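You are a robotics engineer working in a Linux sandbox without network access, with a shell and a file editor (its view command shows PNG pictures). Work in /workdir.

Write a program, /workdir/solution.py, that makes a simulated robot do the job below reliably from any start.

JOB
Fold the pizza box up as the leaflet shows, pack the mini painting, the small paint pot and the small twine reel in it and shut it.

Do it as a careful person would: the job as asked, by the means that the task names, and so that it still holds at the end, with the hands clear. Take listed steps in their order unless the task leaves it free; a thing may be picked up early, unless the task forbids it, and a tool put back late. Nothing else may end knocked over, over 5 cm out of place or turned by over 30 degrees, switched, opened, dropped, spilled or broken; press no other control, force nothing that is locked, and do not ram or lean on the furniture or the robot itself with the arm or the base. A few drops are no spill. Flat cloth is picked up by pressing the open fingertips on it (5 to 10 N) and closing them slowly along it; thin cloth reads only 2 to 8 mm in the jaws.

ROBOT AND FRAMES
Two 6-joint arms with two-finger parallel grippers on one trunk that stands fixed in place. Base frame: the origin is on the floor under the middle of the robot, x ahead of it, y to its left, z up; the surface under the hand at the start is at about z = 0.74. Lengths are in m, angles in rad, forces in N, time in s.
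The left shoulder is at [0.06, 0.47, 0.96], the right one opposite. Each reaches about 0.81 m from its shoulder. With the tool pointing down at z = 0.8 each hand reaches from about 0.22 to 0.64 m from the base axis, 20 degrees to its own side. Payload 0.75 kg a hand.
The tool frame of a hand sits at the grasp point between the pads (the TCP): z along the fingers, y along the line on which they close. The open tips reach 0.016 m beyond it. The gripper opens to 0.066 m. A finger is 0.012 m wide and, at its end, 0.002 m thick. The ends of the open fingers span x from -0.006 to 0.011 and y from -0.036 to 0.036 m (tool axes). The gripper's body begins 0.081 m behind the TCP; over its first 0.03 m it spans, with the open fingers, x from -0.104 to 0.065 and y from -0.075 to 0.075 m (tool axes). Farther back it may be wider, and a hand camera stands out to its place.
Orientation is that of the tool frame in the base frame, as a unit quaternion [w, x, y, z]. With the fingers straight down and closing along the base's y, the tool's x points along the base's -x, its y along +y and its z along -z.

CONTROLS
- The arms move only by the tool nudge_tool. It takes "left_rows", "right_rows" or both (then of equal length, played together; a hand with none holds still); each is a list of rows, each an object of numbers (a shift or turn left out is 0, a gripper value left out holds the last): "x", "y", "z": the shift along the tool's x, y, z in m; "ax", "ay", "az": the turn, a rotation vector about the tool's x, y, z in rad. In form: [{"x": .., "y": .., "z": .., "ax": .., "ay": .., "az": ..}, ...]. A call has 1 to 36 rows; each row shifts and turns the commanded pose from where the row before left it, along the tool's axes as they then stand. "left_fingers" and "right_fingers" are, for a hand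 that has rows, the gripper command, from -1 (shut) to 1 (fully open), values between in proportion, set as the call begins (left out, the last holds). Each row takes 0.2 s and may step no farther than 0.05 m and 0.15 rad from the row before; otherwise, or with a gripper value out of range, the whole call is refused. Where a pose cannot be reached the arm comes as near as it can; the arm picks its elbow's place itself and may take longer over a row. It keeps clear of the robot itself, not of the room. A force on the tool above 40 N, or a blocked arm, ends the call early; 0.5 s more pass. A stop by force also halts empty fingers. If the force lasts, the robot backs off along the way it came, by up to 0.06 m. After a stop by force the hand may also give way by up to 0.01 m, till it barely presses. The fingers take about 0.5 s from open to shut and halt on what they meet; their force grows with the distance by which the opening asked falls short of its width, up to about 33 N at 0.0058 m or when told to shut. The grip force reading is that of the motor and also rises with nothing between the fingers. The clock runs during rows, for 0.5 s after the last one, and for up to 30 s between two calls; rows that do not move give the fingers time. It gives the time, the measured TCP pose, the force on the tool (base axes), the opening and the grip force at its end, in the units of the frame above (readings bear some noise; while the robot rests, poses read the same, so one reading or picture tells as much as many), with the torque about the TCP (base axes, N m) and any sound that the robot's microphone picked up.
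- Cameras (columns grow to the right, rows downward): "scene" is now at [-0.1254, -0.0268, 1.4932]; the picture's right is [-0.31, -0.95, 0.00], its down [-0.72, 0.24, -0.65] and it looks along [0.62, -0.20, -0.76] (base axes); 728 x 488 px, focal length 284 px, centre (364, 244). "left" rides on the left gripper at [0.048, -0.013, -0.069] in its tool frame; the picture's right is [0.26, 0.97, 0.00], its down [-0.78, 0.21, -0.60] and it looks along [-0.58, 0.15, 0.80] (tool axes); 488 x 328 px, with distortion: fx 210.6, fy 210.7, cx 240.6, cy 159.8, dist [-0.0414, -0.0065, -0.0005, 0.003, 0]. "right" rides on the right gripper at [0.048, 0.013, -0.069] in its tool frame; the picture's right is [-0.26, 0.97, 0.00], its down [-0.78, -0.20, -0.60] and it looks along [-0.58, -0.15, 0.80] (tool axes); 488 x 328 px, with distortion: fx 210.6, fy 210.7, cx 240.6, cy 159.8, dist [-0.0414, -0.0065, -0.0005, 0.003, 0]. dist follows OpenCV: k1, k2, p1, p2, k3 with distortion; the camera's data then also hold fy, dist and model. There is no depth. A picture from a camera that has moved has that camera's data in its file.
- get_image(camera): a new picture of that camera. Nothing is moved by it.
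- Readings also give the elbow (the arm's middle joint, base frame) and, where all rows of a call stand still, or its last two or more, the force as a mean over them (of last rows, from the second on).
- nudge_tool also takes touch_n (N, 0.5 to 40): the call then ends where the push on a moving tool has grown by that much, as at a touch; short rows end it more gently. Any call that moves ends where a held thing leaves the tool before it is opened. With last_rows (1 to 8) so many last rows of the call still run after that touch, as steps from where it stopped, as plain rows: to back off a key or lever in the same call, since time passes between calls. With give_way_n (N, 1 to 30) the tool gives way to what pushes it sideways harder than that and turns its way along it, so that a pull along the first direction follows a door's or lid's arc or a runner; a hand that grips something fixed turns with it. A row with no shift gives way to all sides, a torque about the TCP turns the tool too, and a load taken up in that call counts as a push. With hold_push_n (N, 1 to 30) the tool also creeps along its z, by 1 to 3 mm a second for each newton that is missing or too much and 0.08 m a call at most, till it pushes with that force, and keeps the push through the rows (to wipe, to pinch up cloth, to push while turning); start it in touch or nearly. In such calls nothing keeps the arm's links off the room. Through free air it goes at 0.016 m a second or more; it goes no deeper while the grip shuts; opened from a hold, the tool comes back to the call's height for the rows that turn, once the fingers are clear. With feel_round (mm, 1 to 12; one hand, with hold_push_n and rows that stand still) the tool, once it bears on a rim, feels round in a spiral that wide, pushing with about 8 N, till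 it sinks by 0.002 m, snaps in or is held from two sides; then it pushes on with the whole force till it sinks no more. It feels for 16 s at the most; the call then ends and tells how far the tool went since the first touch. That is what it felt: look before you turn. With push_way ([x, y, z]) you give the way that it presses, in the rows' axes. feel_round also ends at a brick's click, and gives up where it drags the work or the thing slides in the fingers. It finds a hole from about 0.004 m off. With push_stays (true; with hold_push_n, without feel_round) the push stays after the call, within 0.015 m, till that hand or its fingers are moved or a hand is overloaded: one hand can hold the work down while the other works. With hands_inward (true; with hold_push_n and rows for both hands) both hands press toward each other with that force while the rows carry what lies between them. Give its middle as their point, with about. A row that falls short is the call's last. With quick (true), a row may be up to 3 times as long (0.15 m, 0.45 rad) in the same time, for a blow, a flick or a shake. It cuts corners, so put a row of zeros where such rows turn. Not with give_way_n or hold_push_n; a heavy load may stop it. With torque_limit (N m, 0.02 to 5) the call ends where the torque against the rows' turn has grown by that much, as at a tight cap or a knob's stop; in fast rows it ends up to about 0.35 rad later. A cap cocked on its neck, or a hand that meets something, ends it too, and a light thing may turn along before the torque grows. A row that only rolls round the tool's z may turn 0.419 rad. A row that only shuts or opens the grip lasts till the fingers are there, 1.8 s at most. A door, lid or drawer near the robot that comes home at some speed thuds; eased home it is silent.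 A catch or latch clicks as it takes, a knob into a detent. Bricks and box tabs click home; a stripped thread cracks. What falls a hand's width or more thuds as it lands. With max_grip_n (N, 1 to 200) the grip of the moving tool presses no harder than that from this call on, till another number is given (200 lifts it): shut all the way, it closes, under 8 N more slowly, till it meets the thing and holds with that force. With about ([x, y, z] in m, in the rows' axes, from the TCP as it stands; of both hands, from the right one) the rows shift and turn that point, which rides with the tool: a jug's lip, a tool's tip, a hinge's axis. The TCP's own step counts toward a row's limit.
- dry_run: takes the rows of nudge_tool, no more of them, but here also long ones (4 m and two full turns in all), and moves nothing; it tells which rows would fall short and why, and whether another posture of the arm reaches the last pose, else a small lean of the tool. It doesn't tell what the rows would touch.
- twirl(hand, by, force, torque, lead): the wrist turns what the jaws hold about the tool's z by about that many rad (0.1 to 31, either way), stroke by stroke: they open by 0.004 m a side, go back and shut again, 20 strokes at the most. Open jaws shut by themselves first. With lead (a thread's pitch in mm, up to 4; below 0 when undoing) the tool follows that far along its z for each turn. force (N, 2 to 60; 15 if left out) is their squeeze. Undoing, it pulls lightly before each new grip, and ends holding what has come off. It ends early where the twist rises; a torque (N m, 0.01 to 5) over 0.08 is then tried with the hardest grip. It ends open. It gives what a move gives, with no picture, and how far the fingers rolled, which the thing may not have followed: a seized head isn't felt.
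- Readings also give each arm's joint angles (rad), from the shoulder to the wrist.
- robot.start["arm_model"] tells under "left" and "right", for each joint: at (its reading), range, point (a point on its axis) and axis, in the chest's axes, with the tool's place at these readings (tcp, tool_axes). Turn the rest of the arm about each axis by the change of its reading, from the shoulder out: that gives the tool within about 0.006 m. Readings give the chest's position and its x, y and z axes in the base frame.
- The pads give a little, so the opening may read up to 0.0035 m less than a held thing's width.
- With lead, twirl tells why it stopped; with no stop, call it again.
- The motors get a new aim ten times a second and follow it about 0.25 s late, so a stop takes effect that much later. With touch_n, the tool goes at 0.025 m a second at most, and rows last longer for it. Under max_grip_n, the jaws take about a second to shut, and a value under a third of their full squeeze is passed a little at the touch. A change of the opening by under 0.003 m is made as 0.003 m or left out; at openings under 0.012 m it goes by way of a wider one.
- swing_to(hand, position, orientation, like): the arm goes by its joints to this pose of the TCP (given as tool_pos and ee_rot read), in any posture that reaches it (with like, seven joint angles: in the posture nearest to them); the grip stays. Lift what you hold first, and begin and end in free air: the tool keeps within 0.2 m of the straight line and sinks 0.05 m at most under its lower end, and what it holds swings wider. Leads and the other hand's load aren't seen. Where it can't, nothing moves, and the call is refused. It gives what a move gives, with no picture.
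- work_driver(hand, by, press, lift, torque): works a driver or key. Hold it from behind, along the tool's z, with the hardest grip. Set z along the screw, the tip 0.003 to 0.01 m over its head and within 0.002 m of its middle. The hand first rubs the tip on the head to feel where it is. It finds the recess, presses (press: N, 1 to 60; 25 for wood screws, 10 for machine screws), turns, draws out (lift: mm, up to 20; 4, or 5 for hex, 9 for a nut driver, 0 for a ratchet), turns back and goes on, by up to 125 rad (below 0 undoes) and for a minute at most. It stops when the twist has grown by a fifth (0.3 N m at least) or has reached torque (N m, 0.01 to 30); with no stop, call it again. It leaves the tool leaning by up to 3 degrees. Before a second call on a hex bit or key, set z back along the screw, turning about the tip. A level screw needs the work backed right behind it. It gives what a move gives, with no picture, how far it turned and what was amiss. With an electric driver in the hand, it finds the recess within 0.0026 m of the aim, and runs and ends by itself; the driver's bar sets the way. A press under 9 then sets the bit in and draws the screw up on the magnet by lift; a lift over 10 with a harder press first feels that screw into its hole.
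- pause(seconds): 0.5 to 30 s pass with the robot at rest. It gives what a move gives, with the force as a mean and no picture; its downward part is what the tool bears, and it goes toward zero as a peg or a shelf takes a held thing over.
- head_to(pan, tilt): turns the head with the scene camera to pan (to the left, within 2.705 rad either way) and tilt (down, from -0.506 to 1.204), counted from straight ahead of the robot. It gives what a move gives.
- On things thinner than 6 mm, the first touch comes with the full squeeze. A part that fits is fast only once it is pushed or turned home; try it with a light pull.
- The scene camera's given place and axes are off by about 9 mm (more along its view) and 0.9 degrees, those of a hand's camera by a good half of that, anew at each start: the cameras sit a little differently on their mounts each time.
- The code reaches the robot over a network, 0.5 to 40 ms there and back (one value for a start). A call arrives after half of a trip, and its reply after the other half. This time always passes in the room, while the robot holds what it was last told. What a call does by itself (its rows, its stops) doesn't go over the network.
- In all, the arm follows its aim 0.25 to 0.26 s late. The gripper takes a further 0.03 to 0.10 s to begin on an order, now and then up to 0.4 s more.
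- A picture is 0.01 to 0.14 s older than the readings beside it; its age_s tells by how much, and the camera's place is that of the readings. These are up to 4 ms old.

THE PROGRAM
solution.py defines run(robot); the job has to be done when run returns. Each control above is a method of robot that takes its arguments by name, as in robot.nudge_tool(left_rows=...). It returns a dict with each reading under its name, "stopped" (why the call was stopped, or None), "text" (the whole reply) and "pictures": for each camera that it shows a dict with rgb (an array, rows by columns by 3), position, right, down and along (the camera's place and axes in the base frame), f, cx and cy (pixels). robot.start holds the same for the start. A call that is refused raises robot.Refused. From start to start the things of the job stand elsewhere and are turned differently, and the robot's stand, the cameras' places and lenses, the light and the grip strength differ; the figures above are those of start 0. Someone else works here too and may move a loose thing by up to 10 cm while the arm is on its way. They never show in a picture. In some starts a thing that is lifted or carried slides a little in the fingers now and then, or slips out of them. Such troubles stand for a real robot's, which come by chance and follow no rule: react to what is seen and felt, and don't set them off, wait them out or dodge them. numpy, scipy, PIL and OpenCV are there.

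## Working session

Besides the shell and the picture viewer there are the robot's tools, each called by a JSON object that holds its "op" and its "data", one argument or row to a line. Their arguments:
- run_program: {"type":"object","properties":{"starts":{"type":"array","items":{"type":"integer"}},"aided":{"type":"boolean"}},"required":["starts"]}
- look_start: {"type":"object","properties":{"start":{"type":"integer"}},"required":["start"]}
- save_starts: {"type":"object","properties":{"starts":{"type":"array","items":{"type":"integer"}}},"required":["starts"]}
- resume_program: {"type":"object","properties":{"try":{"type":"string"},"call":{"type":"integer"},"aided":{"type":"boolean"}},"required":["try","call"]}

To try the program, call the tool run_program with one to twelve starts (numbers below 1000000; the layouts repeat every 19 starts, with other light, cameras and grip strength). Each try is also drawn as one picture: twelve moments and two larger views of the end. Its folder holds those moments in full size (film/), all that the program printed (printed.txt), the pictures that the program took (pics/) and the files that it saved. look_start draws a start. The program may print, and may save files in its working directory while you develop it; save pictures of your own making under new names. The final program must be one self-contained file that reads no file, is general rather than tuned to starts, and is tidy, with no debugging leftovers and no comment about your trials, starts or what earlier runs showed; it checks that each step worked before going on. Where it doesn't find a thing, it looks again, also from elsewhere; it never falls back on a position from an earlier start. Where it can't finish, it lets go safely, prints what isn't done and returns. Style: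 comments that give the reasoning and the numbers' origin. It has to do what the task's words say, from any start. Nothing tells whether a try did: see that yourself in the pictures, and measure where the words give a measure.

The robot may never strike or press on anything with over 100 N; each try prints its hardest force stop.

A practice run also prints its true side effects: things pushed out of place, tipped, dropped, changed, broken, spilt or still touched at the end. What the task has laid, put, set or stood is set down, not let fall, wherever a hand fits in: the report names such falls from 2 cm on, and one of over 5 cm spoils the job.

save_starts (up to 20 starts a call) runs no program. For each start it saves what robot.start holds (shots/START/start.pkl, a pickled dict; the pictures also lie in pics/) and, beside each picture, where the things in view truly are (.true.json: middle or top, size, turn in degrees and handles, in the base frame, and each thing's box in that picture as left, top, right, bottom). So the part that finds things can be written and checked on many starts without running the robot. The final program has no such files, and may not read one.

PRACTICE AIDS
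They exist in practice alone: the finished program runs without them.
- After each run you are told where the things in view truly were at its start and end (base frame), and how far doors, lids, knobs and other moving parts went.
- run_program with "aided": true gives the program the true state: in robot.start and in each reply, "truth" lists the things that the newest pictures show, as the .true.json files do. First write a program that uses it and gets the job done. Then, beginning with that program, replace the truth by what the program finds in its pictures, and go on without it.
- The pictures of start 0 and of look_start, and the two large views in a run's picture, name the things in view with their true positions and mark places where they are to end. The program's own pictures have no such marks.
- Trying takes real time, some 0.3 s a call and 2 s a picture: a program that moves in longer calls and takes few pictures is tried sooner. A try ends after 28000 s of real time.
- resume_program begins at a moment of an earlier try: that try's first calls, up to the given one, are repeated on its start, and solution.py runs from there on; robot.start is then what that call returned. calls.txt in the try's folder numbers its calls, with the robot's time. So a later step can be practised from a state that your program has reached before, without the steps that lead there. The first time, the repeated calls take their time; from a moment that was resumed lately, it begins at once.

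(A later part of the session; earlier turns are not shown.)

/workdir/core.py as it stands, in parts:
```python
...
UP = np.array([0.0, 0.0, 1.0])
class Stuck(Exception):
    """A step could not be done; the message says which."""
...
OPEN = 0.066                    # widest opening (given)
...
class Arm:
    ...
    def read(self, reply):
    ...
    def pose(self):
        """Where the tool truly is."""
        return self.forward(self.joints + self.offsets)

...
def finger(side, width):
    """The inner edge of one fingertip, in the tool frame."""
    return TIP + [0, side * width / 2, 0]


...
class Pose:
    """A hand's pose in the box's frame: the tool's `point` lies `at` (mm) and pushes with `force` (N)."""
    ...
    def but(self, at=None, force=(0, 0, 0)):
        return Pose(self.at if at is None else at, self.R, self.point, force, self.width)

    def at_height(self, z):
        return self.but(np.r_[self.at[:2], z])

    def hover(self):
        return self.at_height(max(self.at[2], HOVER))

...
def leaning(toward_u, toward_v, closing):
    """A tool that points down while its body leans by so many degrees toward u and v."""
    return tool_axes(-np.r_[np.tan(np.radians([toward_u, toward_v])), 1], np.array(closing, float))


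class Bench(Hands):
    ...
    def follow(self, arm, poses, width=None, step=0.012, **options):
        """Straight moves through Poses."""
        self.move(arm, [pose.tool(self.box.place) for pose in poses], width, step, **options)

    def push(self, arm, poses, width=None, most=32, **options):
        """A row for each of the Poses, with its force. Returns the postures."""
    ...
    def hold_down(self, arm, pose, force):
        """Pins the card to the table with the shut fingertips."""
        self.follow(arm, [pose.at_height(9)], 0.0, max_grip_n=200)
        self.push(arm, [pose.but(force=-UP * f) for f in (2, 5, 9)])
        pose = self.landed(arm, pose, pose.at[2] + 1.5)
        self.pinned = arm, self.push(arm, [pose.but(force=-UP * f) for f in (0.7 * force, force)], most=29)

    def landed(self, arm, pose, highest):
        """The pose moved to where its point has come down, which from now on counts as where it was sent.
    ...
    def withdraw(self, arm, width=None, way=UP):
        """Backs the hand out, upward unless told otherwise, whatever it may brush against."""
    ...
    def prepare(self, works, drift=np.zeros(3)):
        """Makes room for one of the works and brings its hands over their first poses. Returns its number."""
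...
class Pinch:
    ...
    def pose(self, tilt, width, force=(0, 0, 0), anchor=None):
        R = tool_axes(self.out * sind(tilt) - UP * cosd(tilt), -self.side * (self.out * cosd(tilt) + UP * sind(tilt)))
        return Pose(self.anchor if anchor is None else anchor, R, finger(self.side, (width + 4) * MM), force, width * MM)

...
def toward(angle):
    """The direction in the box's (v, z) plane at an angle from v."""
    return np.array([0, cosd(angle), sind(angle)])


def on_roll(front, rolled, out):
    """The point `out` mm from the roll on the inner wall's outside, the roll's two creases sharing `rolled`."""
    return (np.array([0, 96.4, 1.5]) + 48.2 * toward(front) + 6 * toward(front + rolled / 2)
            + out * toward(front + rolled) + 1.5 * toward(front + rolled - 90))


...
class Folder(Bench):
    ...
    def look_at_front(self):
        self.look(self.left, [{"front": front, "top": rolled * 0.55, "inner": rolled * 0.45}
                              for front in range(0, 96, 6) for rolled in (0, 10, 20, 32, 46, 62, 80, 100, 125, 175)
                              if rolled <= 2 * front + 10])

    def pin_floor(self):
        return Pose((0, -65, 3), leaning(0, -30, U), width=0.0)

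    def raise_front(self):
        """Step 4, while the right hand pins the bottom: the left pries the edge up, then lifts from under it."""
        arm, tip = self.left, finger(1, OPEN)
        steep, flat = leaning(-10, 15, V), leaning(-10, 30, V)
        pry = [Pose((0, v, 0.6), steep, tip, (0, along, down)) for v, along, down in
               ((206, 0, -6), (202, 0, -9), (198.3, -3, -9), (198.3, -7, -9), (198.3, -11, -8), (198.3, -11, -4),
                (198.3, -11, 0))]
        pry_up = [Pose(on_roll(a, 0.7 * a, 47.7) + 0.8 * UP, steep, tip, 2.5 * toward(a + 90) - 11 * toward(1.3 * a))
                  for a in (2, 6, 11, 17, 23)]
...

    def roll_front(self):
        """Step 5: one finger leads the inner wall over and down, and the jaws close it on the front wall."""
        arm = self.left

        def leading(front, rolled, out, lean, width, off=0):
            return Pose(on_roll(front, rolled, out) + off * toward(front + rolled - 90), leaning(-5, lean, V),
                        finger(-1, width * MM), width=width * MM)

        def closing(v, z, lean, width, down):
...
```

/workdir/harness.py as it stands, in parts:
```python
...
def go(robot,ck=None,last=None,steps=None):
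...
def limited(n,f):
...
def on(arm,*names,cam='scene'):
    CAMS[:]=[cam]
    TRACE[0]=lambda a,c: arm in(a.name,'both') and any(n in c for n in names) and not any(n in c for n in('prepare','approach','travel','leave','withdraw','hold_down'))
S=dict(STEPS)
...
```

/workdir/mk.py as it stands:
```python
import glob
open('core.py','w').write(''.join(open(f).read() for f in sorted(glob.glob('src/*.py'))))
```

```bash
cd /workdir; for s in 9 6; do echo == $s; cat runs/101_start$s/log.txt | awk '/CHECKPOINT e4/,/CHECKPOINT roll/' | cut -c1-170; done
```

```text
== 9
CHECKPOINT e4 call 352 t=559 real 332 cpu 37
[355] look r nFE=107(+17)!! | at [ 405. -179.    0.] err [ 1.6  2.2 -0.3] play 4 share 0.87 0.3s
[359] look l nFE=105(+14)!! fBE=98(+5) | at [ 405. -179.    0.] err [ 1.5  2.1 -0.3] play 2 share 0.91 0.3s
[360] prepared raise_front: 0 rooms [12.6] box 7.6 0.8s
   [365] STOPPED stopped in row 6 (left hand): the force on the tool passed its limit at 40 N (the readings are from after the stop); the commanded pose is now the mea @ 
[369] look l nFE=100(+9)!! fBE=102(+9)!! F=-0 T=0 I=-0 | at [ 406. -179.    0.] err [ 1.6  1.8 -0.3] play 2 share 0.89 1.4s
   resync r [-1. -1. -3.]
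[373] look r nFE=96(+6) fBE=103(+10)!! | at [ 406. -179.    0.] err [ 1.8  1.7 -0.3] play 3 share 0.88 0.4s
   resync l [ 0.  1. -1.]
[378] look l nFE=95(+5) fBE=103(+10)!! | at [ 406. -179.    0.] err [ 1.6  1.8 -0.3] play 2 share 0.89 0.4s
[379] prepared raise_front: 0 rooms [12.7] box 6.7 0.9s
   [384] STOPPED stopped in row 6 (left hand): the force on the tool passed its limit at 40 N (the readings are from after the stop); the commanded pose is now the mea @ 
[388] look l nFE=95(+5) fBE=101(+9)!! F=0 T=-1 I=1 | at [ 407. -178.    0.] err [ 1.9  2.1 -0.3] play 2 share 0.89 1.5s
   resync r [-0. -0. -1.]
[392] look r nFE=95(+5) fBE=101(+8)!! | at [ 407. -178.    0.] err [ 2.2  2.1 -0.3] play 3 share 0.89 0.4s
   resync l [ 1.  0. -1.]
[397] look l nFE=95(+5) fBE=100(+7) | at [ 407. -178.    0.] err [ 2.1  2.1 -0.3] play 2 share 0.90 0.4s
[398] prepared raise_front: 0 rooms [12.8] box 6.2 0.9s
[412] look l nFE=95(+4) F=1 T=-0 I=1 | at [ 408. -180.    0.] err [ 1.8  1.7 -0.3] play 3 share 0.91 1.4s
[415] look r nFE=95(+5) fBE=98(+5) | at [ 409. -180.    0.] err [ 2.3  1.6 -0.4] play 3 share 0.87 0.4s
[419] look l nFE=95(+4) fBE=98(+5) | at [ 409. -180.    0.] err [ 2.1  1.6 -0.3] play 2 share 0.89 0.4s
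[420] prepared raise_front: 0 rooms [13.2] box 4.6 0.9s
   [425] STOPPED stopped in row 7 (left hand): the force on the tool passed its limit at 40 N (the readings are from after the stop); the commanded pose is now the mea @ 
[429] look l nFE=95(+5) fBE=99(+6) F=1 T=-1 I=1 | at [ 410. -180.    0.] err [ 2.   1.8 -0.5] play 2 share 0.88 1.4s
   resync r [ 0. -1. -1.]
[433] look r nFE=95(+5) fBE=100(+7) | at [ 410. -180.    0.] err [ 2.   1.7 -0.5] play 3 share 0.87 0.4s
   resync l [ 0.  0. -1.]
[438] look l nFE=95(+5) fBE=100(+8) | at [ 410. -180.    0.] err [ 1.8  1.8 -0.5] play 2 share 0.89 0.3s
[439] prepared raise_front: 0 rooms [13.4] box 4.2 0.8s
[453] look l nFE=95(+5) fBE=95(+3) F=40 T=2 I=1 | at [ 413. -182.   -0.] err [ 1.9  2.4 -0.8] play 1 share 0.88 1.3s
CHECKPOINT rf call 453 t=680 real 414 cpu 50
[453] shift clamp [91.6  0.  28. ] from [ 413. -182.   -0.] to [ 344. -100.   -4.]
[457] look r nFE=95(+5) | at [ 413. -182.   -0.] err [ 2.1  2.1 -0.8] play 2 share 0.88 0.4s
[464] look - nFE=91 | at [ 345. -108.   -3.] err [ 1.   1.4 -0.8] play 0 share 0.94 0.3s
[467] look r  | at [ 345. -108.   -3.] err [ 1.3  1.6 -0.9] play 2 share 0.89 0.4s
[471] look l  | at [ 345. -108.   -3.] err [ 1.1  1.9 -1. ] play 2 share 0.90 0.4s
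[472] prepared roll_front: 0 rooms [15.] box 50.8 2.8s
   [484] STOPPED stopped in row 2 (left hand): the force on the tool passed its limit at 41 N (the readings are from after the stop); the commanded pose is now the mea @ 
[489] look l nS=76(-4) F=53 T=37(-9)!! I=25(+11)!! | at [ 346. -108.   -3.] err [ 0.9  1.1 -0.9] play 1 share 0.94 1.5s
   resync r [ 0. -1. -3.]
[493] look r fBE=97(+4) T=36(-10)!! I=23(+10)!! | at [ 346. -109.   -3.] err [ 1.1  1.5 -0.9] play 3 share 0.90 0.4s
   resync l [-0.  2.  1.]
[498] look l F=49 T=38(-8) I=23(+8)!! | at [ 346. -110.   -3.] err [ 0.8  1.2 -0.9] play 1 share 0.96 0.4s
[499] prepared roll_front: 0 rooms [14.4] box 51.5 1.0s
   [512] STOPPED stopped in row 2 (left hand): the held thing left the tool; the commanded pose is now the measured one @ work:2094 roll_front:1698
   [520] heard: click, click @ work:2094 roll_front:1702 click_home:1720
CHECKPOINT roll call 524 t=775 real 474 cpu 55
== 6
CHECKPOINT e4 call 322 t=487 real 293 cpu 33
[322] shift clamp [91.6  0.  28. ] from [ 445. -190.   -4.] to [ 360. -196.   -8.]
[326] look r  | at [ 446. -190.   -4.] err [ 0.9  0.4 -0.5] play 3 share 0.96 0.4s
[333] look - fFE=91(-5) | at [ 361. -196.   -8.] err [ 1.4 -0.1 -0.1] play 0 share 0.97 0.3s
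[336] look r fFE=91(-5) | at [ 361. -196.   -8.] err [ 1.4 -0.1 -0.1] play 2 share 0.94 0.4s
[340] look l nFE=96(+4) | at [ 361. -196.   -8.] err [ 1.4 -0.  -0.1] play 1 share 0.94 0.4s
[341] prepared raise_front: 0 rooms [15.2] box 59.5 2.5s
[355] look l nFE=97(+4) F=-1 T=1 I=1 | at [ 362. -196.   -8.] err [ 0.8  0.4 -0.2] play 1 share 0.96 1.6s
[358] look r nFE=97(+4) | at [ 363. -196.   -8.] err [ 0.9  0.4 -0.2] play 2 share 0.94 0.4s
[362] look l nFE=97(+4) | at [ 362. -196.   -8.] err [ 0.8  0.4 -0.2] play 2 share 0.93 0.4s
[363] prepared raise_front: 0 rooms [14.8] box 60.1 0.9s
[377] look l nFE=96(+4) F=38 T=4 I=5(+4) | at [ 364. -197.   -8.] err [ 0.9  0.1 -0.2] play 1 share 0.95 1.5s
CHECKPOINT rf call 377 t=574 real 346 cpu 40
[377] shift clamp [91.6  0.  28. ] from [ 364. -197.   -8.] to [368. -88.   0.]
[381] look r fFE=91(-4) I=7(+5) | at [ 364. -197.   -8.] err [ 1.  -0.  -0.3] play 3 share 0.96 0.5s
[388] look - I=7(+6) | at [369. -90.  -0.] err [ 1.  -0.1 -0.5] play 0 share 0.97 0.3s
[391] look r I=8(+6) | at [369. -89.  -0.] err [ 0.9  0.  -0.5] play 2 share 0.93 0.4s
[395] look l F=39 I=2 | at [368. -89.  -0.] err [ 0.4 -0.  -0.4] play 1 share 0.91 0.4s
[396] prepared roll_front: 0 rooms [16.5] box 12.2 3.2s
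   [407] STOPPED stopped in row 2 (left hand): the force on the tool passed its limit at 46 N (the readings are from after the stop); the commanded pose is now the mea @ 
[412] look l nS=77 F=58 T=33(-16)!! I=21(+18)!! | at [369. -91.  -0.] err [ 0.3 -0.1 -0.4] play 1 share 0.95 1.4s
   resync r [-0. -1. -3.]
[416] look r T=33(-15)!! I=22(+18)!! | at [369. -92.  -0.] err [ 0.5 -0.  -0.5] play 3 share 0.95 0.4s
   resync l [ 0.  1. -3.]
[421] look l F=51 T=32(-13)!! I=19(+14)!! | at [369. -95.  -0.] err [ 0.9 -0.2 -0.3] play 1 share 0.91 0.4s
[422] prepared roll_front: 0 rooms [15.4] box 27.3 1.0s
   [433] STOPPED stopped in row 2 (left hand): the held thing left the tool; the commanded pose is now the measured one @ work:2094 roll_front:1695
   [443] heard: click, click @ work:2094 roll_front:1702 click_home:1720
CHECKPOINT roll call 447 t=669 real 403 cpu 46
```

```bash
cd /workdir; cat > solution.py <<'E'
import sys; sys.path.insert(0,'/workdir')
from harness import *
def run(robot):
    on('left','raise_front',cam='hand')
    go(robot,steps=[('e4',None),('rf',limited(3,S['rf']))])
E
grep -n "rf call\|e4 call" runs/101_start*/log.txt; for s in 0 1 5; do echo == $s; cat runs/101_start$s/log.txt | awk '/CHECKPOINT e4/,/CHECKPOINT rf/' | grep -v "look [r-]" | cut -c1-130; done
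```

```text
runs/101_start0/log.txt:69:CHECKPOINT e4 call 352 t=524 real 307 cpu 35
runs/101_start0/log.txt:88:CHECKPOINT rf call 427 t=639 real 375 cpu 44
runs/101_start1/log.txt:66:CHECKPOINT e4 call 371 t=569 real 339 cpu 41
runs/101_start1/log.txt:78:CHECKPOINT rf call 426 t=653 real 390 cpu 47
runs/101_start11/log.txt:72:CHECKPOINT e4 call 361 t=530 real 327 cpu 37
runs/101_start11/log.txt:103:CHECKPOINT rf call 515 t=762 real 464 cpu 55
runs/101_start5/log.txt:100:CHECKPOINT e4 call 464 t=689 real 413 cpu 55
runs/101_start5/log.txt:120:CHECKPOINT rf call 540 t=803 real 483 cpu 64
runs/101_start6/log.txt:55:CHECKPOINT e4 call 322 t=487 real 293 cpu 33
runs/101_start6/log.txt:67:CHECKPOINT rf call 377 t=574 real 346 cpu 40
runs/101_start9/log.txt:66:CHECKPOINT e4 call 352 t=559 real 332 cpu 37
runs/101_start9/log.txt:96:CHECKPOINT rf call 453 t=680 real 414 cpu 50
== 0
CHECKPOINT e4 call 352 t=524 real 307 cpu 35
[352] shift clamp [-91.6   0.   28. ] from [ 440. -206.   -8.] to [ 336. -220.   -4.]
[370] look l nFE=107(+19)!! | at [ 337. -218.   -4.] err [-0.4  0.5 -0.3] play 1 share 0.94 0.3s
[371] prepared raise_front: 0 rooms [13.] box 43.1 2.6s
   [377] STOPPED stopped in row 4 (right hand): the force on the tool passed its limit at 45 N (the readings are from after the st
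[381] look l nFE=103(+14)!! F=-1 T=1 I=1 | at [ 340. -218.   -4.] err [ 0.4  1.3 -0.1] play 1 share 0.95 1.4s
   resync r [-3. -1. -2.]
   resync l [-5.  1. -9.]
[390] look l nFE=93(+5) | at [ 340. -218.   -4.] err [ 0.6  1.3 -0.1] play 1 share 0.93 0.4s
[391] prepared raise_front: 0 rooms [13.] box 46.1 0.9s
[405] look l nS=76(-4) nFE=94(+5) F=-2 T=1 I=1 | at [ 342. -217.   -4.] err [ 0.8  1.  -1. ] play 1 share 0.93 1.5s
[412] look l nFE=94(+5) | at [ 342. -217.   -4.] err [ 0.7  1.1 -0.9] play 1 share 0.92 0.4s
[413] prepared raise_front: 0 rooms [13.] box 48.3 0.9s
[427] look l F=37 T=7 I=5(+4) | at [ 346. -218.   -4.] err [ 0.1  1.5 -0.1] play 2 share 0.95 1.4s
CHECKPOINT rf call 427 t=639 real 375 cpu 44
== 1
CHECKPOINT e4 call 371 t=569 real 339 cpu 41
[371] shift clamp [-91.6   0.   28. ] from [ 447. -170.    0.] to [ 448. -100.   -8.]
[389] look l  | at [ 451. -104.   -9.] err [ 1.1  1.6 -0.2] play 1 share 0.94 0.3s
[390] prepared raise_front: 0 rooms [21.5] box 10.9 2.5s
[404] look l nS=72(-3) F=-0 T=1 I=1 | at [ 452. -105.   -8.] err [ 0.8  2.  -0.2] play 3 share 0.95 1.5s
[411] look l  | at [ 452. -105.   -8.] err [ 0.8  1.9 -0.2] play 2 share 0.92 0.4s
[412] prepared raise_front: 0 rooms [21.3] box 10.0 1.0s
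[426] look l F=35 T=7(-3) I=8(+6) | at [ 454. -107.   -9.] err [2.  1.8 0.3] play 2 share 0.91 1.4s
CHECKPOINT rf call 426 t=653 real 390 cpu 47
== 5
CHECKPOINT e4 call 464 t=689 real 413 cpu 55
[464] shift clamp [91.6  0.  28. ] from [ 328. -114.  -27.] to [ 360. -196.   -8.]
   resync r [ 15.   6. -10.]
[484] look l  | at [ 359. -188.   -9.] err [ 0.4  0.2 -0.7] play 1 share 0.93 0.4s
[485] prepared raise_front: 0 rooms [13.6] box 17.6 2.4s
   [490] STOPPED stopped in row 7 (left hand): the force on the tool passed its limit at 40 N (the readings are from after the sto
[494] look l F=-3(-3) T=2 I=2 | at [ 361. -188.   -9.] err [-0.3  0.7 -0.7] play 0 share 0.93 1.4s
   resync r [-2. -1. -2.]
   resync l [-0.  2. -0.]
[503] look l  | at [ 360. -188.   -9.] err [-0.3  0.7 -0.7] play 1 share 0.91 0.4s
[504] prepared raise_front: 0 rooms [13.6] box 16.7 1.0s
[518] look l nS=75(-4) F=-0 T=-0 I=1 | at [ 364. -189.   -9.] err [ 0.2  0.2 -0.8] play 1 share 0.96 1.5s
[525] look l  | at [ 364. -189.   -9.] err [ 0.2  0.2 -0.8] play 2 share 0.93 0.4s
[526] prepared raise_front: 0 rooms [13.8] box 13.8 0.9s
[540] look l nS=75(-4) F=37 T=8 I=6(+4) | at [ 366. -191.   -9.] err [ 0.5 -0.2 -0.8] play 2 share 0.92 1.4s
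CHECKPOINT rf call 540 t=803 real 483 cpu 64
```

{"op": "resume_program", "data": {
  "try": "101_start11",
  "call": 361,
  "aided": true
}}

```text
start 11: the program ran to its end; ended at 616 s after 70 calls; force stops 1, the hardest at 40 N; side effects: none; picture: runs/109_start11/film.png
truly, at the start (base frame, m): pizza box middle [0.383, -0.257, 0.741], turned -153.0 degrees; mini painting middle [0.508, 0.11, 0.752], turned -86.0 degrees; pizza box inside top [0.384, -0.258, 0.743], turned -153.0 degrees; small paint pot middle [0.418, 0.103, 0.754], turned -86.0 degrees; small twine reel middle [0.34, 0.097, 0.754], turned -86.0 degrees; kit tray middle [0.428, 0.104, 0.745], turned -86.0 degrees; pizza box back wall middle [0.437, -0.365, 0.741], turned to -0.0 degrees (shut 90.0, open 0.0); pizza box right side middle [0.28, -0.308, 0.741], turned to 0.0 degrees (shut 90.0, open 0.0); pizza box right back ear middle [0.333, -0.416, 0.741], turned to 0.0 degrees (shut 90.0, open 0.0); pizza box inner wall middle [0.305, -0.1, 0.741], turned to 0.0 degrees (shut 90.0, open 0.0); pizza box left side middle [0.486, -0.205, 0.741], turned to 0.0 degrees (shut 90.0, open 0.0); pizza box left front ear middle [0.432, -0.095, 0.741], turned to -0.0 degrees (shut 90.0, open 0.0); pizza box left back ear middle [0.54, -0.312, 0.741], turned to 0.0 degrees (shut 90.0, open 0.0); pizza box front wall middle [0.329, -0.148, 0.741], turned to -0.0 degrees (shut 90.0, open 0.0); pizza box wall top middle [0.317, -0.124, 0.741], turned to -0.0 degrees (shut 90.0, open 0.0); pizza box right front ear middle [0.225, -0.199, 0.741], turned to -0.0 degrees (shut 90.0, open 0.0)
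truly, at the end (base frame, m): pizza box middle [0.336, -0.224, 0.741], turned 176.0 degrees; mini painting middle [0.508, 0.11, 0.752], turned -86.0 degrees; pizza box inside top [0.336, -0.226, 0.743], turned 176.0 degrees; small paint pot middle [0.418, 0.103, 0.754], turned -86.0 degrees; small twine reel middle [0.34, 0.097, 0.754], turned -86.0 degrees; pizza box left back ear middle [0.395, -0.321, 0.767], turned to 92.1 degrees (shut 90.0, open 0.0); pizza box right back ear middle [0.259, -0.311, 0.771], turned to 91.5 degrees (shut 90.0, open 0.0); pizza box inner wall middle [0.347, -0.069, 0.793], turned to 1.4 degrees (shut 90.0, open 0.0); pizza box back wall middle [0.327, -0.345, 0.742], turned to 0.2 degrees (shut 90.0, open 0.0); pizza box wall top middle [0.346, -0.088, 0.774], turned to 5.7 degrees (shut 90.0, open 0.0); pizza box left side middle [0.428, -0.231, 0.766], turned to 87.3 degrees (shut 90.0, open 0.0); pizza box right side middle [0.239, -0.217, 0.765], turned to 77.6 degrees (shut 90.0, open 0.0); pizza box front wall middle [0.344, -0.109, 0.757], turned to 38.5 degrees (shut 90.0, open 0.0); pizza box right front ear middle [0.275, -0.126, 0.771], turned to 89.4 degrees (shut 90.0, open 0.0); pizza box left front ear middle [0.406, -0.137, 0.767], turned to 91.3 degrees (shut 90.0, open 0.0); pizza box lid middle [0.319, -0.46, 0.742], turned to -0.2 degrees (shut 90.0, open 0.0)
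truly, parts that move: pizza box back wall turns from 90 (shut) to 0 (open) degrees: -0 at the start, -0.4 to 0.3 on the way, 0.2 at the end; pizza box right side turns from 90 (shut) to 0 (open) degrees: 0 at the start, 0 to 148.9 on the way, 77.6 at the end; pizza box right back ear turns from 90 (shut) to 0 (open) degrees: 0 at the start, -36.2 to 172 on the way, 91.5 at the end; pizza box inner wall turns from 90 (shut) to 0 (open) degrees: 0 at the start, 0 to 11.9 on the way, 1.4 at the end; pizza box left side turns from 90 (shut) to 0 (open) degrees: 0 at the start, 0 to 151.6 on the way, 87.3 at the end; pizza box left front ear turns from 90 (shut) to 0 (open) degrees: -0 at the start, -41.8 to 167 on the way, 91.3 at the end; pizza box left back ear turns from 90 (shut) to 0 (open) degrees: 0 at the start, -42.3 to 172 on the way, 92.1 at the end; pizza box front wall turns from 90 (shut) to 0 (open) degrees: -0 at the start, -1 to 81.7 on the way, 38.5 at the end
CHECKPOINT rf call 430 t=615 real 242 cpu 8
[431] end fS=87 nS=78 fFE=91 nFE=89 fBE=92 nBE=92 F=38 T=6 I=1 [ 336. -224.   -4.]
```

```bash
cd /workdir; cut -c1-220 runs/109_start11/log.txt
```

```text
from 101_start11/ck_e4
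[361] shift r clamp [91.6  0.  28. ] from [ 462. -180.   -4.] to [ 336. -220.   -4.]
[365] look r  | at [ 462. -180.   -4.] err [-0.5 -0.1  0.5] play 2 share 0.97 0.3s
[372] look - nFE=94(+4) | at [ 339. -220.   -4.] err [ 0.2 -0.4  0. ] play 0 share 0.96 0.3s
[375] look r nFE=94(+4) | at [ 339. -220.   -4.] err [ 0.2 -0.4  0. ] play 1 share 0.95 0.4s
[379] look l nFE=94(+4) | at [ 338. -219.   -4.] err [ 0.1 -0.2  0.1] play 2 share 0.96 0.3s
[380] prepared raise_front: 0 rooms [13.] box 35.5 2.4s
  [384] raise_front:1656 l [ -2. 209.   5.] [ -5. 145.  21.] miss [-2.  1.  0.] w66 F [ 1. -2.  3.] g0 |  box [-6. -0.  0.] z0
  [386] raise_front:1657 l [ -3. 195.   1.] [ -7. 131.  18.] miss [-4. -3.  1.] w66 F [-6. 25.  0.] g0 |  box [-5. -2.  0.] z0
  [388] raise_front:1658 l [-31. 155.  51.] [-38.  92.  70.] miss [-33. -28.  -1.] w66 F [-3.  5. -1.] g0 |  box [-4. -3.  0.] z0
  [390] raise_front:1659 l [ -1. 213.   9.] [ -4. 149.  26.] miss [-1.  1. -1.] w66 F [ 1. -2.  2.] g0 |  box [-4. -3.  0.] z0
  [392] raise_front:1662 l [  2. 195.   1.] [ -3. 138.  33.] miss [ 3.  3. -0.] w66 F [-6.  9.  4.] g0 |  box [-4. -3.  0.] z0
  [394] raise_front:1663 l [-0. 89. 94.] [ -6.  32. 126.] miss [0. 2. 0.] w66 F [-8. 14. -1.] g0 | T=1.1 I=1.2 box [-4. -3.  0.] z0
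  [396] raise_front:1664 l [  0. 187. 107.] [ -5. 129. 139.] miss [ 0.  2. -3.] w66 F [ 1. -1. -5.] g0 |  box [-4. -2.  0.] z0
[401] look l nFE=94(+4) F=-2 T=2 I=1 | at [ 341. -221.   -4.] err [ 0.4 -0.9  0. ] play 3 share 0.97 1.3s
[404] look r nFE=94(+5) | at [ 341. -221.   -4.] err [ 0.6 -1.1 -0. ] play 0 share 0.95 0.4s
[408] look l nFE=94(+5) | at [ 341. -221.   -4.] err [ 0.4 -1.   0.1] play 2 share 0.96 0.3s
[409] prepared raise_front: 0 rooms [12.5] box 37.7 0.8s
  [413] raise_front:1656 l [ -1. 210.   4.] [ -4. 146.  21.] miss [-1.  2.  0.] w66 F [ 1. -3.  3.] g0 |  box [-7. -0.  0.] z0
  [415] raise_front:1657 l [ -2. 194.   2.] [ -6. 130.  19.] miss [-3. -4.  2.] w66 F [-5. 21.  2.] g0 | F=1.0 box [-5. -3.  0.] z0
  [417] raise_front:1658 l [-12. 170.  46.] [-17. 107.  64.] miss [-13. -13.  -6.] w66 F [-1.  7. -2.] g0 | F=21.8 T=17.6 I=11.5 box [-5. -3.  0.] z0
  [419] raise_front:1659 l [  1. 214.   9.] [ -2. 150.  25.] miss [ 1.  2. -1.] w66 F [ 0. -2.  2.] g0 | F=6.7 T=5.0 I=0.8 box [-5. -3.  0.] z0
  [421] raise_front:1662 l [  3. 196.   1.] [ -3. 139.  34.] miss [ 3.  4. -0.] w66 F [-6.  8.  2.] g0 |  box [-5. -3.  0.] z0
  [423] raise_front:1663 l [ 5. 93. 94.] [ -0.  36. 126.] miss [5. 6. 0.] w66 F [-7. 14.  0.] g0 | F=81.7 T=12.8 I=7.2 box [-5. -3.  0.] z0
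  [425] raise_front:1664 l [  1. 188. 107.] [ -5. 131. 139.] miss [ 1.  3. -3.] w66 F [-0. -1. -6.] g0 | F=38.6 T=5.8 I=1.4 box [-5. -3.  0.] z0
[430] look l F=36 T=6 I=5(+4) | at [ 343. -224.   -4.] err [ 0.3 -0.5  0.1] play 0 share 0.96 1.3s
CHECKPOINT rf call 430 t=615 real 242 cpu 8
[431] end fS=87 nS=78 fFE=91 nFE=89 fBE=92 nBE=92 F=38 T=6 I=1 [ 336. -224.   -4.]
```

View /workdir/runs/109_start11/sheet.png

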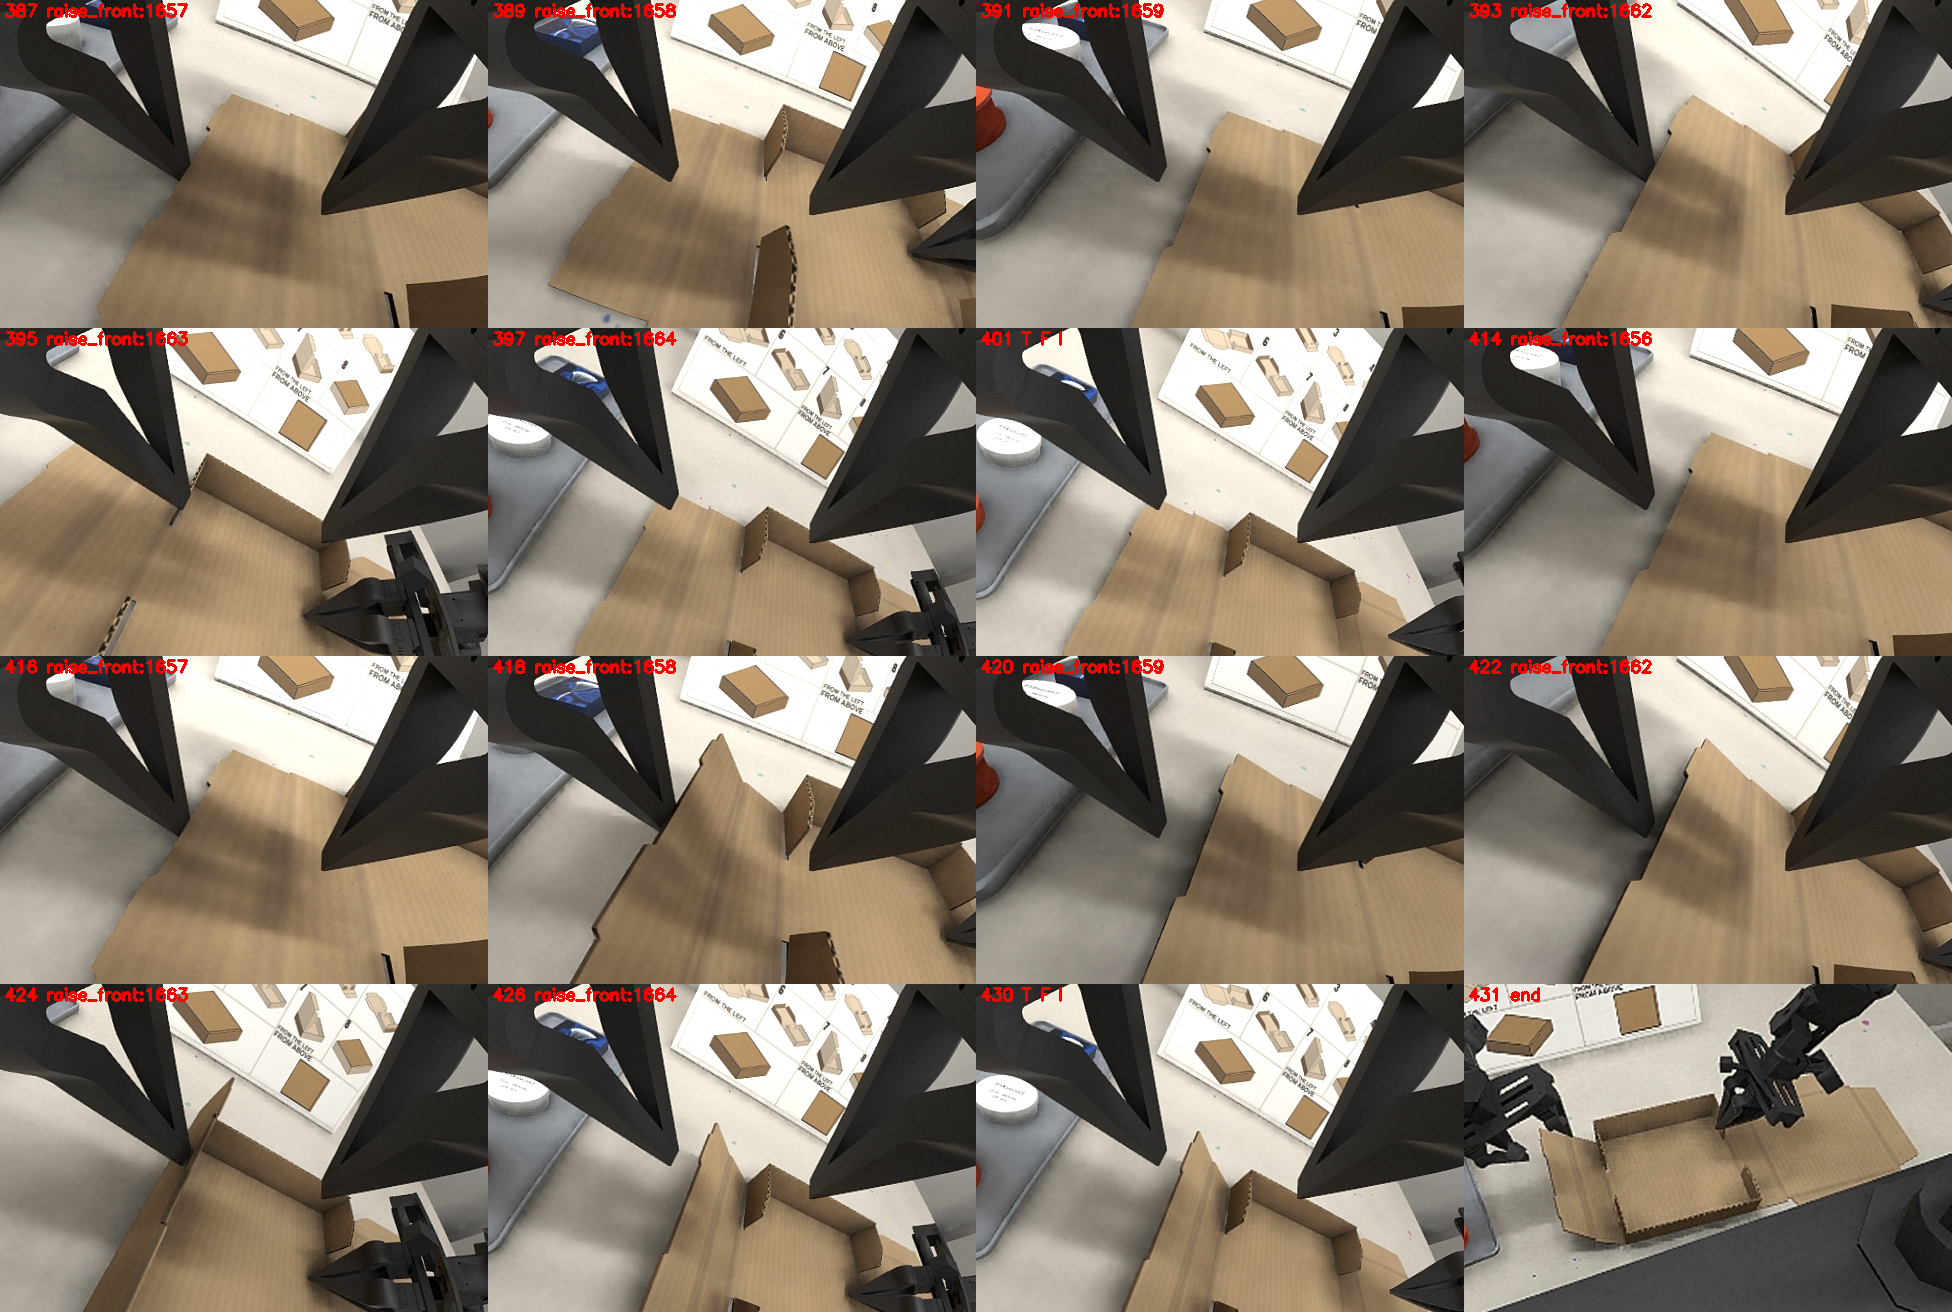

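```bash
cd /workdir; cat runs/101_start5/log.txt | awk '/CHECKPOINT fs/,/CHECKPOINT ns/' | cut -c1-130; cat runs/101_start5/log.txt | awk '/CHECKPOINT fw/,/CHECKPOINT nw/' | cut -c1-130; cat ed.py
```

```text
CHECKPOINT fs call 138 t=202 real 114 cpu 15
[138] shift clamp [91.6  0.  28. ] from [ 294. -138.   -3.] to [ 384. -124.  -12.]
[145] look -  | at [ 381. -123.  -11.] err [-0.2 -0.1  0.4] play 0 share 0.96 0.2s
[148] look r  | at [ 381. -123.  -11.] err [ 0.1 -0.1  0.3] play 2 share 0.97 0.3s
[149] prepared fold_up: 1 rooms [2.5 3.5] box -2.7 2.9s
[164] look r nS=4(-6) nFE=2 nBE=1 | at [ 383. -125.  -11.] err [ 0.2 -0.2  0.2] play 2 share 0.95 1.1s
[167] look r nS=4(-6) | at [ 383. -125.  -11.] err [-0.1 -0.2  0.3] play 1 share 0.98 0.4s
[168] prepared fold_up: 0 rooms [4.1 5.1] box -4.1 1.2s
   [175] STOPPED stopped in row 1 (right hand): the held thing left the tool; the commanded pose is now the measured one @ fold_up
   [176] STOPPED stopped in row 1 (right hand): the held thing left the tool; the commanded pose is now the measured one @ fold_up
[182] look r nS=28(-5) nFE=1 nBE=1 | at [ 393. -128.  -12.] err [ 0.9 -0.7 -0.1] play 4 share 0.94 1.2s
[182] shift clamp [91.6  0.  28. ] from [ 393. -128.  -12.] to [ 384. -124.  -12.]
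   resync r [ 0.  0. -3.]
[186] look r nS=28(-5) | at [ 393. -128.  -12.] err [ 0.8 -0.8 -0. ] play 1 share 0.77 0.8s
[193] look - nS=27(-5) | at [ 383. -124.  -12.] err [ 0.6 -0.8 -0.4] play 0 share 0.87 0.3s
[196] look r nS=26(-7) | at [ 383. -124.  -12.] err [ 0.6 -0.7 -0.5] play 3 share 0.96 0.4s
[197] prepared fold_up: 0 rooms [5.5 6.5] box -4.2 2.8s
[219] look r nS=74 nFE=-2 nBE=-0 | at [ 387. -126.  -12.] err [ 0.2 -0.6 -0.7] play 4 share 0.98 1.0s
[220] prepared fold_up: 0 rooms [ 6.3 10.9] box -7.6 0.8s
   [227] STOPPED stopped in row 1 (right hand): the force on the tool passed its limit at 40 N (the readings are from after the st
   [229] STOPPED stopped in row 2 (right hand): the force on the tool passed its limit at 40 N (the readings are from after the st
[236] look r nS=78 nFE=-2 nBE=-0 | at [ 392. -128.  -12.] err [ 0.8 -0.5 -0.8] play 4 share 0.97 1.1s
[236] shift clamp [-91.6   0.   28. ] from [ 392. -128.  -12.] to [ 384. -124.  -12.]
   resync r [ 1. -1. -5.]
[240] look r  | at [ 392. -128.  -12.] err [ 0.8 -0.5 -0.7] play 4 share 0.96 0.4s
[247] look -  | at [ 389. -125.  -12.] err [ 1.4 -0.3  0.2] play 0 share 0.99 0.3s
[247] shift clamp [-91.6   0.   28. ] from [ 389. -125.  -12.] to [ 384. -124.  -12.]
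[250] look r  | at [ 389. -125.  -12.] err [ 1.2 -0.2  0.2] play 4 share 0.98 0.4s
[257] look -  | at [ 389. -125.  -12.] err [ 1.1 -0.5  0.1] play 0 share 0.99 0.3s
[257] shift clamp [-91.6   0.   28. ] from [ 389. -125.  -12.] to [ 384. -124.  -12.]
[260] look r  | at [ 389. -125.  -12.] err [ 0.9 -0.4  0.1] play 4 share 0.99 0.3s
[267] look -  | at [ 390. -125.  -13.] err [ 0.4 -0.9 -0. ] play 0 share 0.98 0.3s
[267] shift clamp [-91.6   0.   28. ] from [ 390. -125.  -13.] to [ 384. -124.  -12.]
[270] look r  | at [ 390. -125.  -13.] err [ 0.2 -0.8 -0.1] play 4 share 0.97 0.3s
[277] look -  | at [ 392. -125.  -12.] err [ 1.1 -0.7 -0.6] play 0 share 0.96 0.3s
[277] shift clamp [-91.6   0.   28. ] from [ 392. -125.  -12.] to [ 384. -124.  -12.]
[280] look r  | at [ 392. -125.  -12.] err [ 0.9 -0.6 -0.6] play 4 share 0.95 0.3s
[287] look -  | at [ 393. -125.  -13.] err [ 1.  -1.  -0.1] play 0 share 0.96 0.3s
[287] shift clamp [-91.6   0.   28. ] from [ 393. -125.  -13.] to [ 384. -124.  -12.]
[290] look r  | at [ 393. -125.  -13.] err [ 0.8 -0.8 -0.1] play 4 share 0.97 0.3s
[297] look -  | at [ 387. -124.  -12.] err [ 1.2 -0.7 -0.5] play 0 share 0.99 0.3s
Trouble with ns: the box does not stay where it is put
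[299] look - nS=75(-4) | at [ 387. -124.  -12.] err [ 1.2 -0.7 -0.5] play 0 share 0.97 0.3s
[302] look r  | at [ 387. -124.  -12.] err [ 1.1 -0.5 -0.6] play 3 share 0.97 0.4s
[303] prepared fold_up: 0 rooms [ 6.3 10.3] box -7.2 1.0s
[323] look r nS=88 nFE=-22 nBE=-22 | at [ 395. -125.  -13.] err [ 1.1 -0.1 -0.3] play 3 share 0.96 1.0s
CHECKPOINT ns call 323 t=457 real 275 cpu 39
CHECKPOINT fw call 670 t=975 real 579 cpu 73
[670] shift clamp [-91.6   0.   28. ] from [396. -39. -25.] to [376. -40.   0.]
[673] look r  | at [396. -40. -25.] err [ 2.6 -0.2 -0.2] play 3 share 0.92 0.3s
[680] look -  | at [375. -41.  -1.] err [ 1.7  0.1 -0.3] play 0 share 0.90 0.3s
[680] shift clamp [-91.6   0.   28. ] from [375. -41.  -1.] to [376. -40.   0.]
[683] look r  | at [376. -41.  -1.] err [ 1.7  0.4 -0.3] play 3 share 0.89 0.3s
[690] look -  | at [376. -41.  -1.] err [ 1.7  0.5 -0.3] play 0 share 0.85 0.3s
[690] shift clamp [-91.6   0.   28. ] from [376. -41.  -1.] to [376. -40.   0.]
[693] look r  | at [376. -41.  -1.] err [ 2.   0.4 -0.3] play 3 share 0.89 0.3s
[700] look -  | at [375. -41.  -1.] err [ 1.4  0.5 -0.3] play 0 share 0.83 0.3s
[700] shift clamp [-91.6   0.   28. ] from [375. -41.  -1.] to [376. -40.   0.]
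[703] look r  | at [375. -41.  -1.] err [ 1.6  0.5 -0.3] play 3 share 0.89 0.3s
[710] look -  | at [374. -41.  -1.] err [ 1.5  0.5 -0.1] play 0 share 0.85 0.3s
[710] shift clamp [-91.6   0.   28. ] from [374. -41.  -1.] to [376. -40.   0.]
[713] look r  | at [375. -41.  -1.] err [ 1.7  0.5 -0.1] play 3 share 0.90 0.3s
[720] look -  | at [375. -40.  -1.] err [ 1.3 -0.  -0.2] play 0 share 0.85 0.3s
[720] shift clamp [-91.6   0.   28. ] from [375. -40.  -1.] to [376. -40.   0.]
[723] look r  | at [375. -40.  -1.] err [ 1.6 -0.1 -0.2] play 3 share 0.88 0.3s
[730] look -  | at [375. -41.  -1.] err [ 1.7 -0.2 -0.1] play 0 share 0.84 0.3s
Trouble with nw: the box does not stay where it is put
[732] look -  | at [374. -40.  -1.] err [ 1.6 -0.1 -0.1] play 0 share 0.88 0.3s
[732] shift clamp [-91.6   0.   28. ] from [374. -40.  -1.] to [376. -40.   0.]
[735] look r  | at [375. -41.  -1.] err [ 2.  -0.2 -0.2] play 3 share 0.88 0.3s
[742] look -  | at [375. -40.  -1.] err [ 1.1  0.1 -0.1] play 0 share 0.85 0.3s
[745] look r  | at [375. -39.  -0.] err [0.8 1.1 0. ] play 1 share 0.89 0.4s
[746] prepared fold_up: 1 rooms [3.8 3.9] box 2.5 3.0s
   [750] STOPPED stopped in row 3 (right hand): the force on the tool passed its limit at 42 N (the readings are from after the st
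[756] look r nW=-1 | at [378. -39.   0.] err [ 0.9  1.2 -0.5] play 1 share 0.90 0.9s
   resync r [-1. -2. -2.]
[760] look r  | at [378. -40.  -0.] err [ 0.7  0.8 -0.5] play 1 share 0.90 0.4s
[761] prepared fold_up: 0 rooms [8.9 8.9] box -1.9 1.4s
[777] look r nW=6(-5) | at [380. -41.  -0.] err [ 1.3  0.5 -0.6] play 1 share 0.89 0.8s
[778] prepared fold_up: 0 rooms [9.  9.5] box -4.0 0.9s
[791] look r nW=35 | at [390. -40.   1.] err [1.5 1.2 0. ] play 3 share 0.85 0.8s
[791] shift clamp [-91.6   0.   28. ] from [390. -40.   1.] to [376. -40.   0.]
[794] look r nW=30(-5) | at [391. -41.   0.] err [ 1.7  0.2 -0. ] play 3 share 0.82 0.3s
[801] look - nW=29(-6) | at [377. -40.   0.] err [ 1.4  0.1 -0.3] play 0 share 0.82 0.3s
[804] look r  | at [377. -39.   0.] err [ 1.   0.9 -0.1] play 2 share 0.84 0.3s
[805] prepared fold_up: 0 rooms [8.9 9.3] box -2.9 2.8s
[826] look r nW=76 | at [377. -41.   0.] err [ 1.7  1.2 -0.4] play 3 share 0.89 0.8s
[827] prepared fold_up: 0 rooms [8.8 9.3] box -2.6 0.8s
[846] look r nW=85 | at [382. -44.  -1.] err [ 1.3  0.5 -0.4] play 2 share 0.93 0.7s
CHECKPOINT nw call 846 t=1209 real 710 cpu 98
def sub(f,*pairs):
    s=open(f).read()
    for a,b in pairs:
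        assert s.count(a)==1,(f,a,s.count(a))
        s=s.replace(a,b)
    open(f,'w').write(s)
```

```bash
cd /workdir; cat > /tmp/e.py <<'E'
from ed import sub
s=open('src/f_fold.py').read()
a=s.index("    def raise_front(self):"); b=s.index("    def roll_front(self):")
new='''    def pry_front(self, edge):
        """Lifts the flat front's edge a little, by friction on one fingertip. Returns how far (mm) it gave way.

        The arm is stiff toward the edge, so the push is taken up anew from wherever the fingertip has got to."""
        arm, gave = self.left, np.zeros(3)
        self.follow(arm, [edge.but(edge.at + (0, 10, 3.5))], OPEN)
        self.push(arm, [edge.but(edge.at + V * short, (0, along, down))
                        for short, along, down in ((8, 0, -6), (4, 0, -9), (1, -3, -9), (0, -5, -9))])
        for along, down in ((-8, -8), (-10, -5), (-10, -1)):
            gave = self.landed(arm, edge, edge.at[2]).at - edge.at
            self.push(arm, [edge.but(edge.at + gave, (0, along, down))] * 2)
        gave = self.landed(arm, edge, edge.at[2]).at - edge.at
        self.push(arm, [edge.but(on_roll(a, 0.7 * a, 47.7) + 0.8 * UP + gave, 2.5 * toward(a + 90) - 10 * toward(1.3 * a))
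                        for a in (2, 6, 11, 17, 23)])
        self.follow(arm, [edge.but((0, v, z)) for v, z in ((196, 35), (204, 25), (212, 10))], step=0.015)
        return np.clip(gave[1], -8, 0)

    def raise_front(self):
        """Step 4, while the right hand pins the bottom: the left pries the edge up, then lifts from under it."""
        arm, tip = self.left, finger(1, OPEN)
        edge, flat = Pose((0, 198.3, 0.6), leaning(-10, 15, V), tip), leaning(-10, 30, V)
        under = [Pose((0, v, z), flat, tip) for v, z in ((212, 2), (203, 1), (192, 1.5))]
        lift = [Pose(on_roll(a, rolled, 40), flat, tip)
                for a, rolled in ((10, 15), (30, 22), (50, 24), (70, 24), (86, 24))]
        for _ in range(8):
            if self.box["front"] > 28:
                return
            self.prepare([[(self.right, [self.pin_floor()]), (arm, [edge.but((0, 206, 0.6)), under[0], lift[-1]])]])
            gap = on_roll(self.box["front"], self.box["top"] + self.box["inner"], 47)[2]
            with contextlib.suppress(Stopped):
                self.hold_down(self.right, self.pin_floor(), 20)
                if gap < 7:
                    gave = self.pry_front(edge) * V
                else:
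                    gave = 0
                    self.follow(arm, [under[0].hover(), under[0].at_height(10)], OPEN)
                self.follow(arm, [pose.but(pose.at + gave) for pose in under], step=0.007)
                self.follow(arm, [pose.but(pose.at + gave) for pose in lift], step=0.008)
                self.follow(arm, lift[3:1:-1] + [under[0].but((0, v, z)) for v, z in ((170, 70), (185, 80), (185, 110))])
            self.withdraw(arm)
            self.withdraw(self.right)
            self.look_at_front()
        raise Stuck("the front wall does not come up")

'''
open('src/f_fold.py','w').write(s[:a]+new+s[b:])
E
python3 /tmp/e.py 2>&1 || (cp /tmp/e.py ./_e.py && python3 _e.py); python3 mk.py; grep -n "def pry_front" core.py
cat > solution.py <<'E'
import sys; sys.path.insert(0,'/workdir')
from harness import *
def run(robot):
    on('left','pry_front',cam='hand')
    go(robot,steps=[('e4',None),('rf',limited(3,S['rf']))])
E
```

```text
1636:    def pry_front(self, edge):
```

{"op": "resume_program", "data": {
  "try": "101_start11",
  "call": 361,
  "aided": true
}}

```text
start 11: the program ran to its end; ended at 587 s after 44 calls; force stops 0; side effects: none; picture: runs/110_start11/film.png
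truly, at the start (base frame, m): pizza box middle [0.383, -0.257, 0.741], turned -153.0 degrees; mini painting middle [0.508, 0.11, 0.752], turned -86.0 degrees; pizza box inside top [0.384, -0.258, 0.743], turned -153.0 degrees; small paint pot middle [0.418, 0.103, 0.754], turned -86.0 degrees; small twine reel middle [0.34, 0.097, 0.754], turned -86.0 degrees; kit tray middle [0.428, 0.104, 0.745], turned -86.0 degrees; pizza box back wall middle [0.437, -0.365, 0.741], turned to -0.0 degrees (shut 90.0, open 0.0); pizza box right side middle [0.28, -0.308, 0.741], turned to 0.0 degrees (shut 90.0, open 0.0); pizza box right back ear middle [0.333, -0.416, 0.741], turned to 0.0 degrees (shut 90.0, open 0.0); pizza box inner wall middle [0.305, -0.1, 0.741], turned to 0.0 degrees (shut 90.0, open 0.0); pizza box left side middle [0.486, -0.205, 0.741], turned to 0.0 degrees (shut 90.0, open 0.0); pizza box left front ear middle [0.432, -0.095, 0.741], turned to -0.0 degrees (shut 90.0, open 0.0); pizza box left back ear middle [0.54, -0.312, 0.741], turned to 0.0 degrees (shut 90.0, open 0.0); pizza box front wall middle [0.329, -0.148, 0.741], turned to -0.0 degrees (shut 90.0, open 0.0); pizza box wall top middle [0.317, -0.124, 0.741], turned to -0.0 degrees (shut 90.0, open 0.0); pizza box right front ear middle [0.225, -0.199, 0.741], turned to -0.0 degrees (shut 90.0, open 0.0)
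truly, at the end (base frame, m): pizza box middle [0.333, -0.221, 0.741], turned 176.0 degrees; mini painting middle [0.508, 0.11, 0.752], turned -86.0 degrees; pizza box inside top [0.333, -0.223, 0.743], turned 176.0 degrees; small paint pot middle [0.418, 0.103, 0.754], turned -86.0 degrees; small twine reel middle [0.34, 0.097, 0.754], turned -86.0 degrees; pizza box left back ear middle [0.392, -0.318, 0.767], turned to 92.2 degrees (shut 90.0, open 0.0); pizza box inner wall middle [0.344, -0.068, 0.795], turned to 3.6 degrees (shut 90.0, open 0.0); pizza box right back ear middle [0.257, -0.308, 0.771], turned to 91.5 degrees (shut 90.0, open 0.0); pizza box back wall middle [0.325, -0.342, 0.742], turned to 0.2 degrees (shut 90.0, open 0.0); pizza box wall top middle [0.343, -0.085, 0.774], turned to 8.1 degrees (shut 90.0, open 0.0); pizza box left side middle [0.426, -0.228, 0.766], turned to 87.3 degrees (shut 90.0, open 0.0); pizza box right side middle [0.237, -0.214, 0.765], turned to 77.6 degrees (shut 90.0, open 0.0); pizza box front wall middle [0.341, -0.106, 0.757], turned to 38.7 degrees (shut 90.0, open 0.0); pizza box right front ear middle [0.272, -0.123, 0.771], turned to 89.5 degrees (shut 90.0, open 0.0); pizza box left front ear middle [0.403, -0.133, 0.767], turned to 91.4 degrees (shut 90.0, open 0.0); pizza box lid middle [0.317, -0.457, 0.742], turned to -0.3 degrees (shut 90.0, open 0.0)
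truly, parts that move: pizza box back wall turns from 90 (shut) to 0 (open) degrees: -0 at the start, -0 to 0.3 on the way, 0.2 at the end; pizza box right side turns from 90 (shut) to 0 (open) degrees: 0 at the start, 0 to 77.6 on the way, 77.6 at the end; pizza box right back ear turns from 90 (shut) to 0 (open) degrees: 0 at the start, 0 to 91.6 on the way, 91.5 at the end; pizza box inner wall turns from 90 (shut) to 0 (open) degrees: 0 at the start, 0 to 15.9 on the way, 3.6 at the end; pizza box left side turns from 90 (shut) to 0 (open) degrees: 0 at the start, 0 to 89.4 on the way, 87.3 at the end; pizza box left front ear turns from 90 (shut) to 0 (open) degrees: -0 at the start, -0 to 91.4 on the way, 91.4 at the end; pizza box left back ear turns from 90 (shut) to 0 (open) degrees: 0 at the start, 0 to 92.2 on the way, 92.2 at the end; pizza box front wall turns from 90 (shut) to 0 (open) degrees: -0 at the start, -0 to 83.2 on the way, 38.7 at the end
CHECKPOINT rf call 404 t=585 real 33 cpu 5
[405] end fS=87 nS=78 fFE=91 nFE=90 fBE=92 nBE=92 F=39 T=8 I=4 [ 333. -221.   -4.]
```

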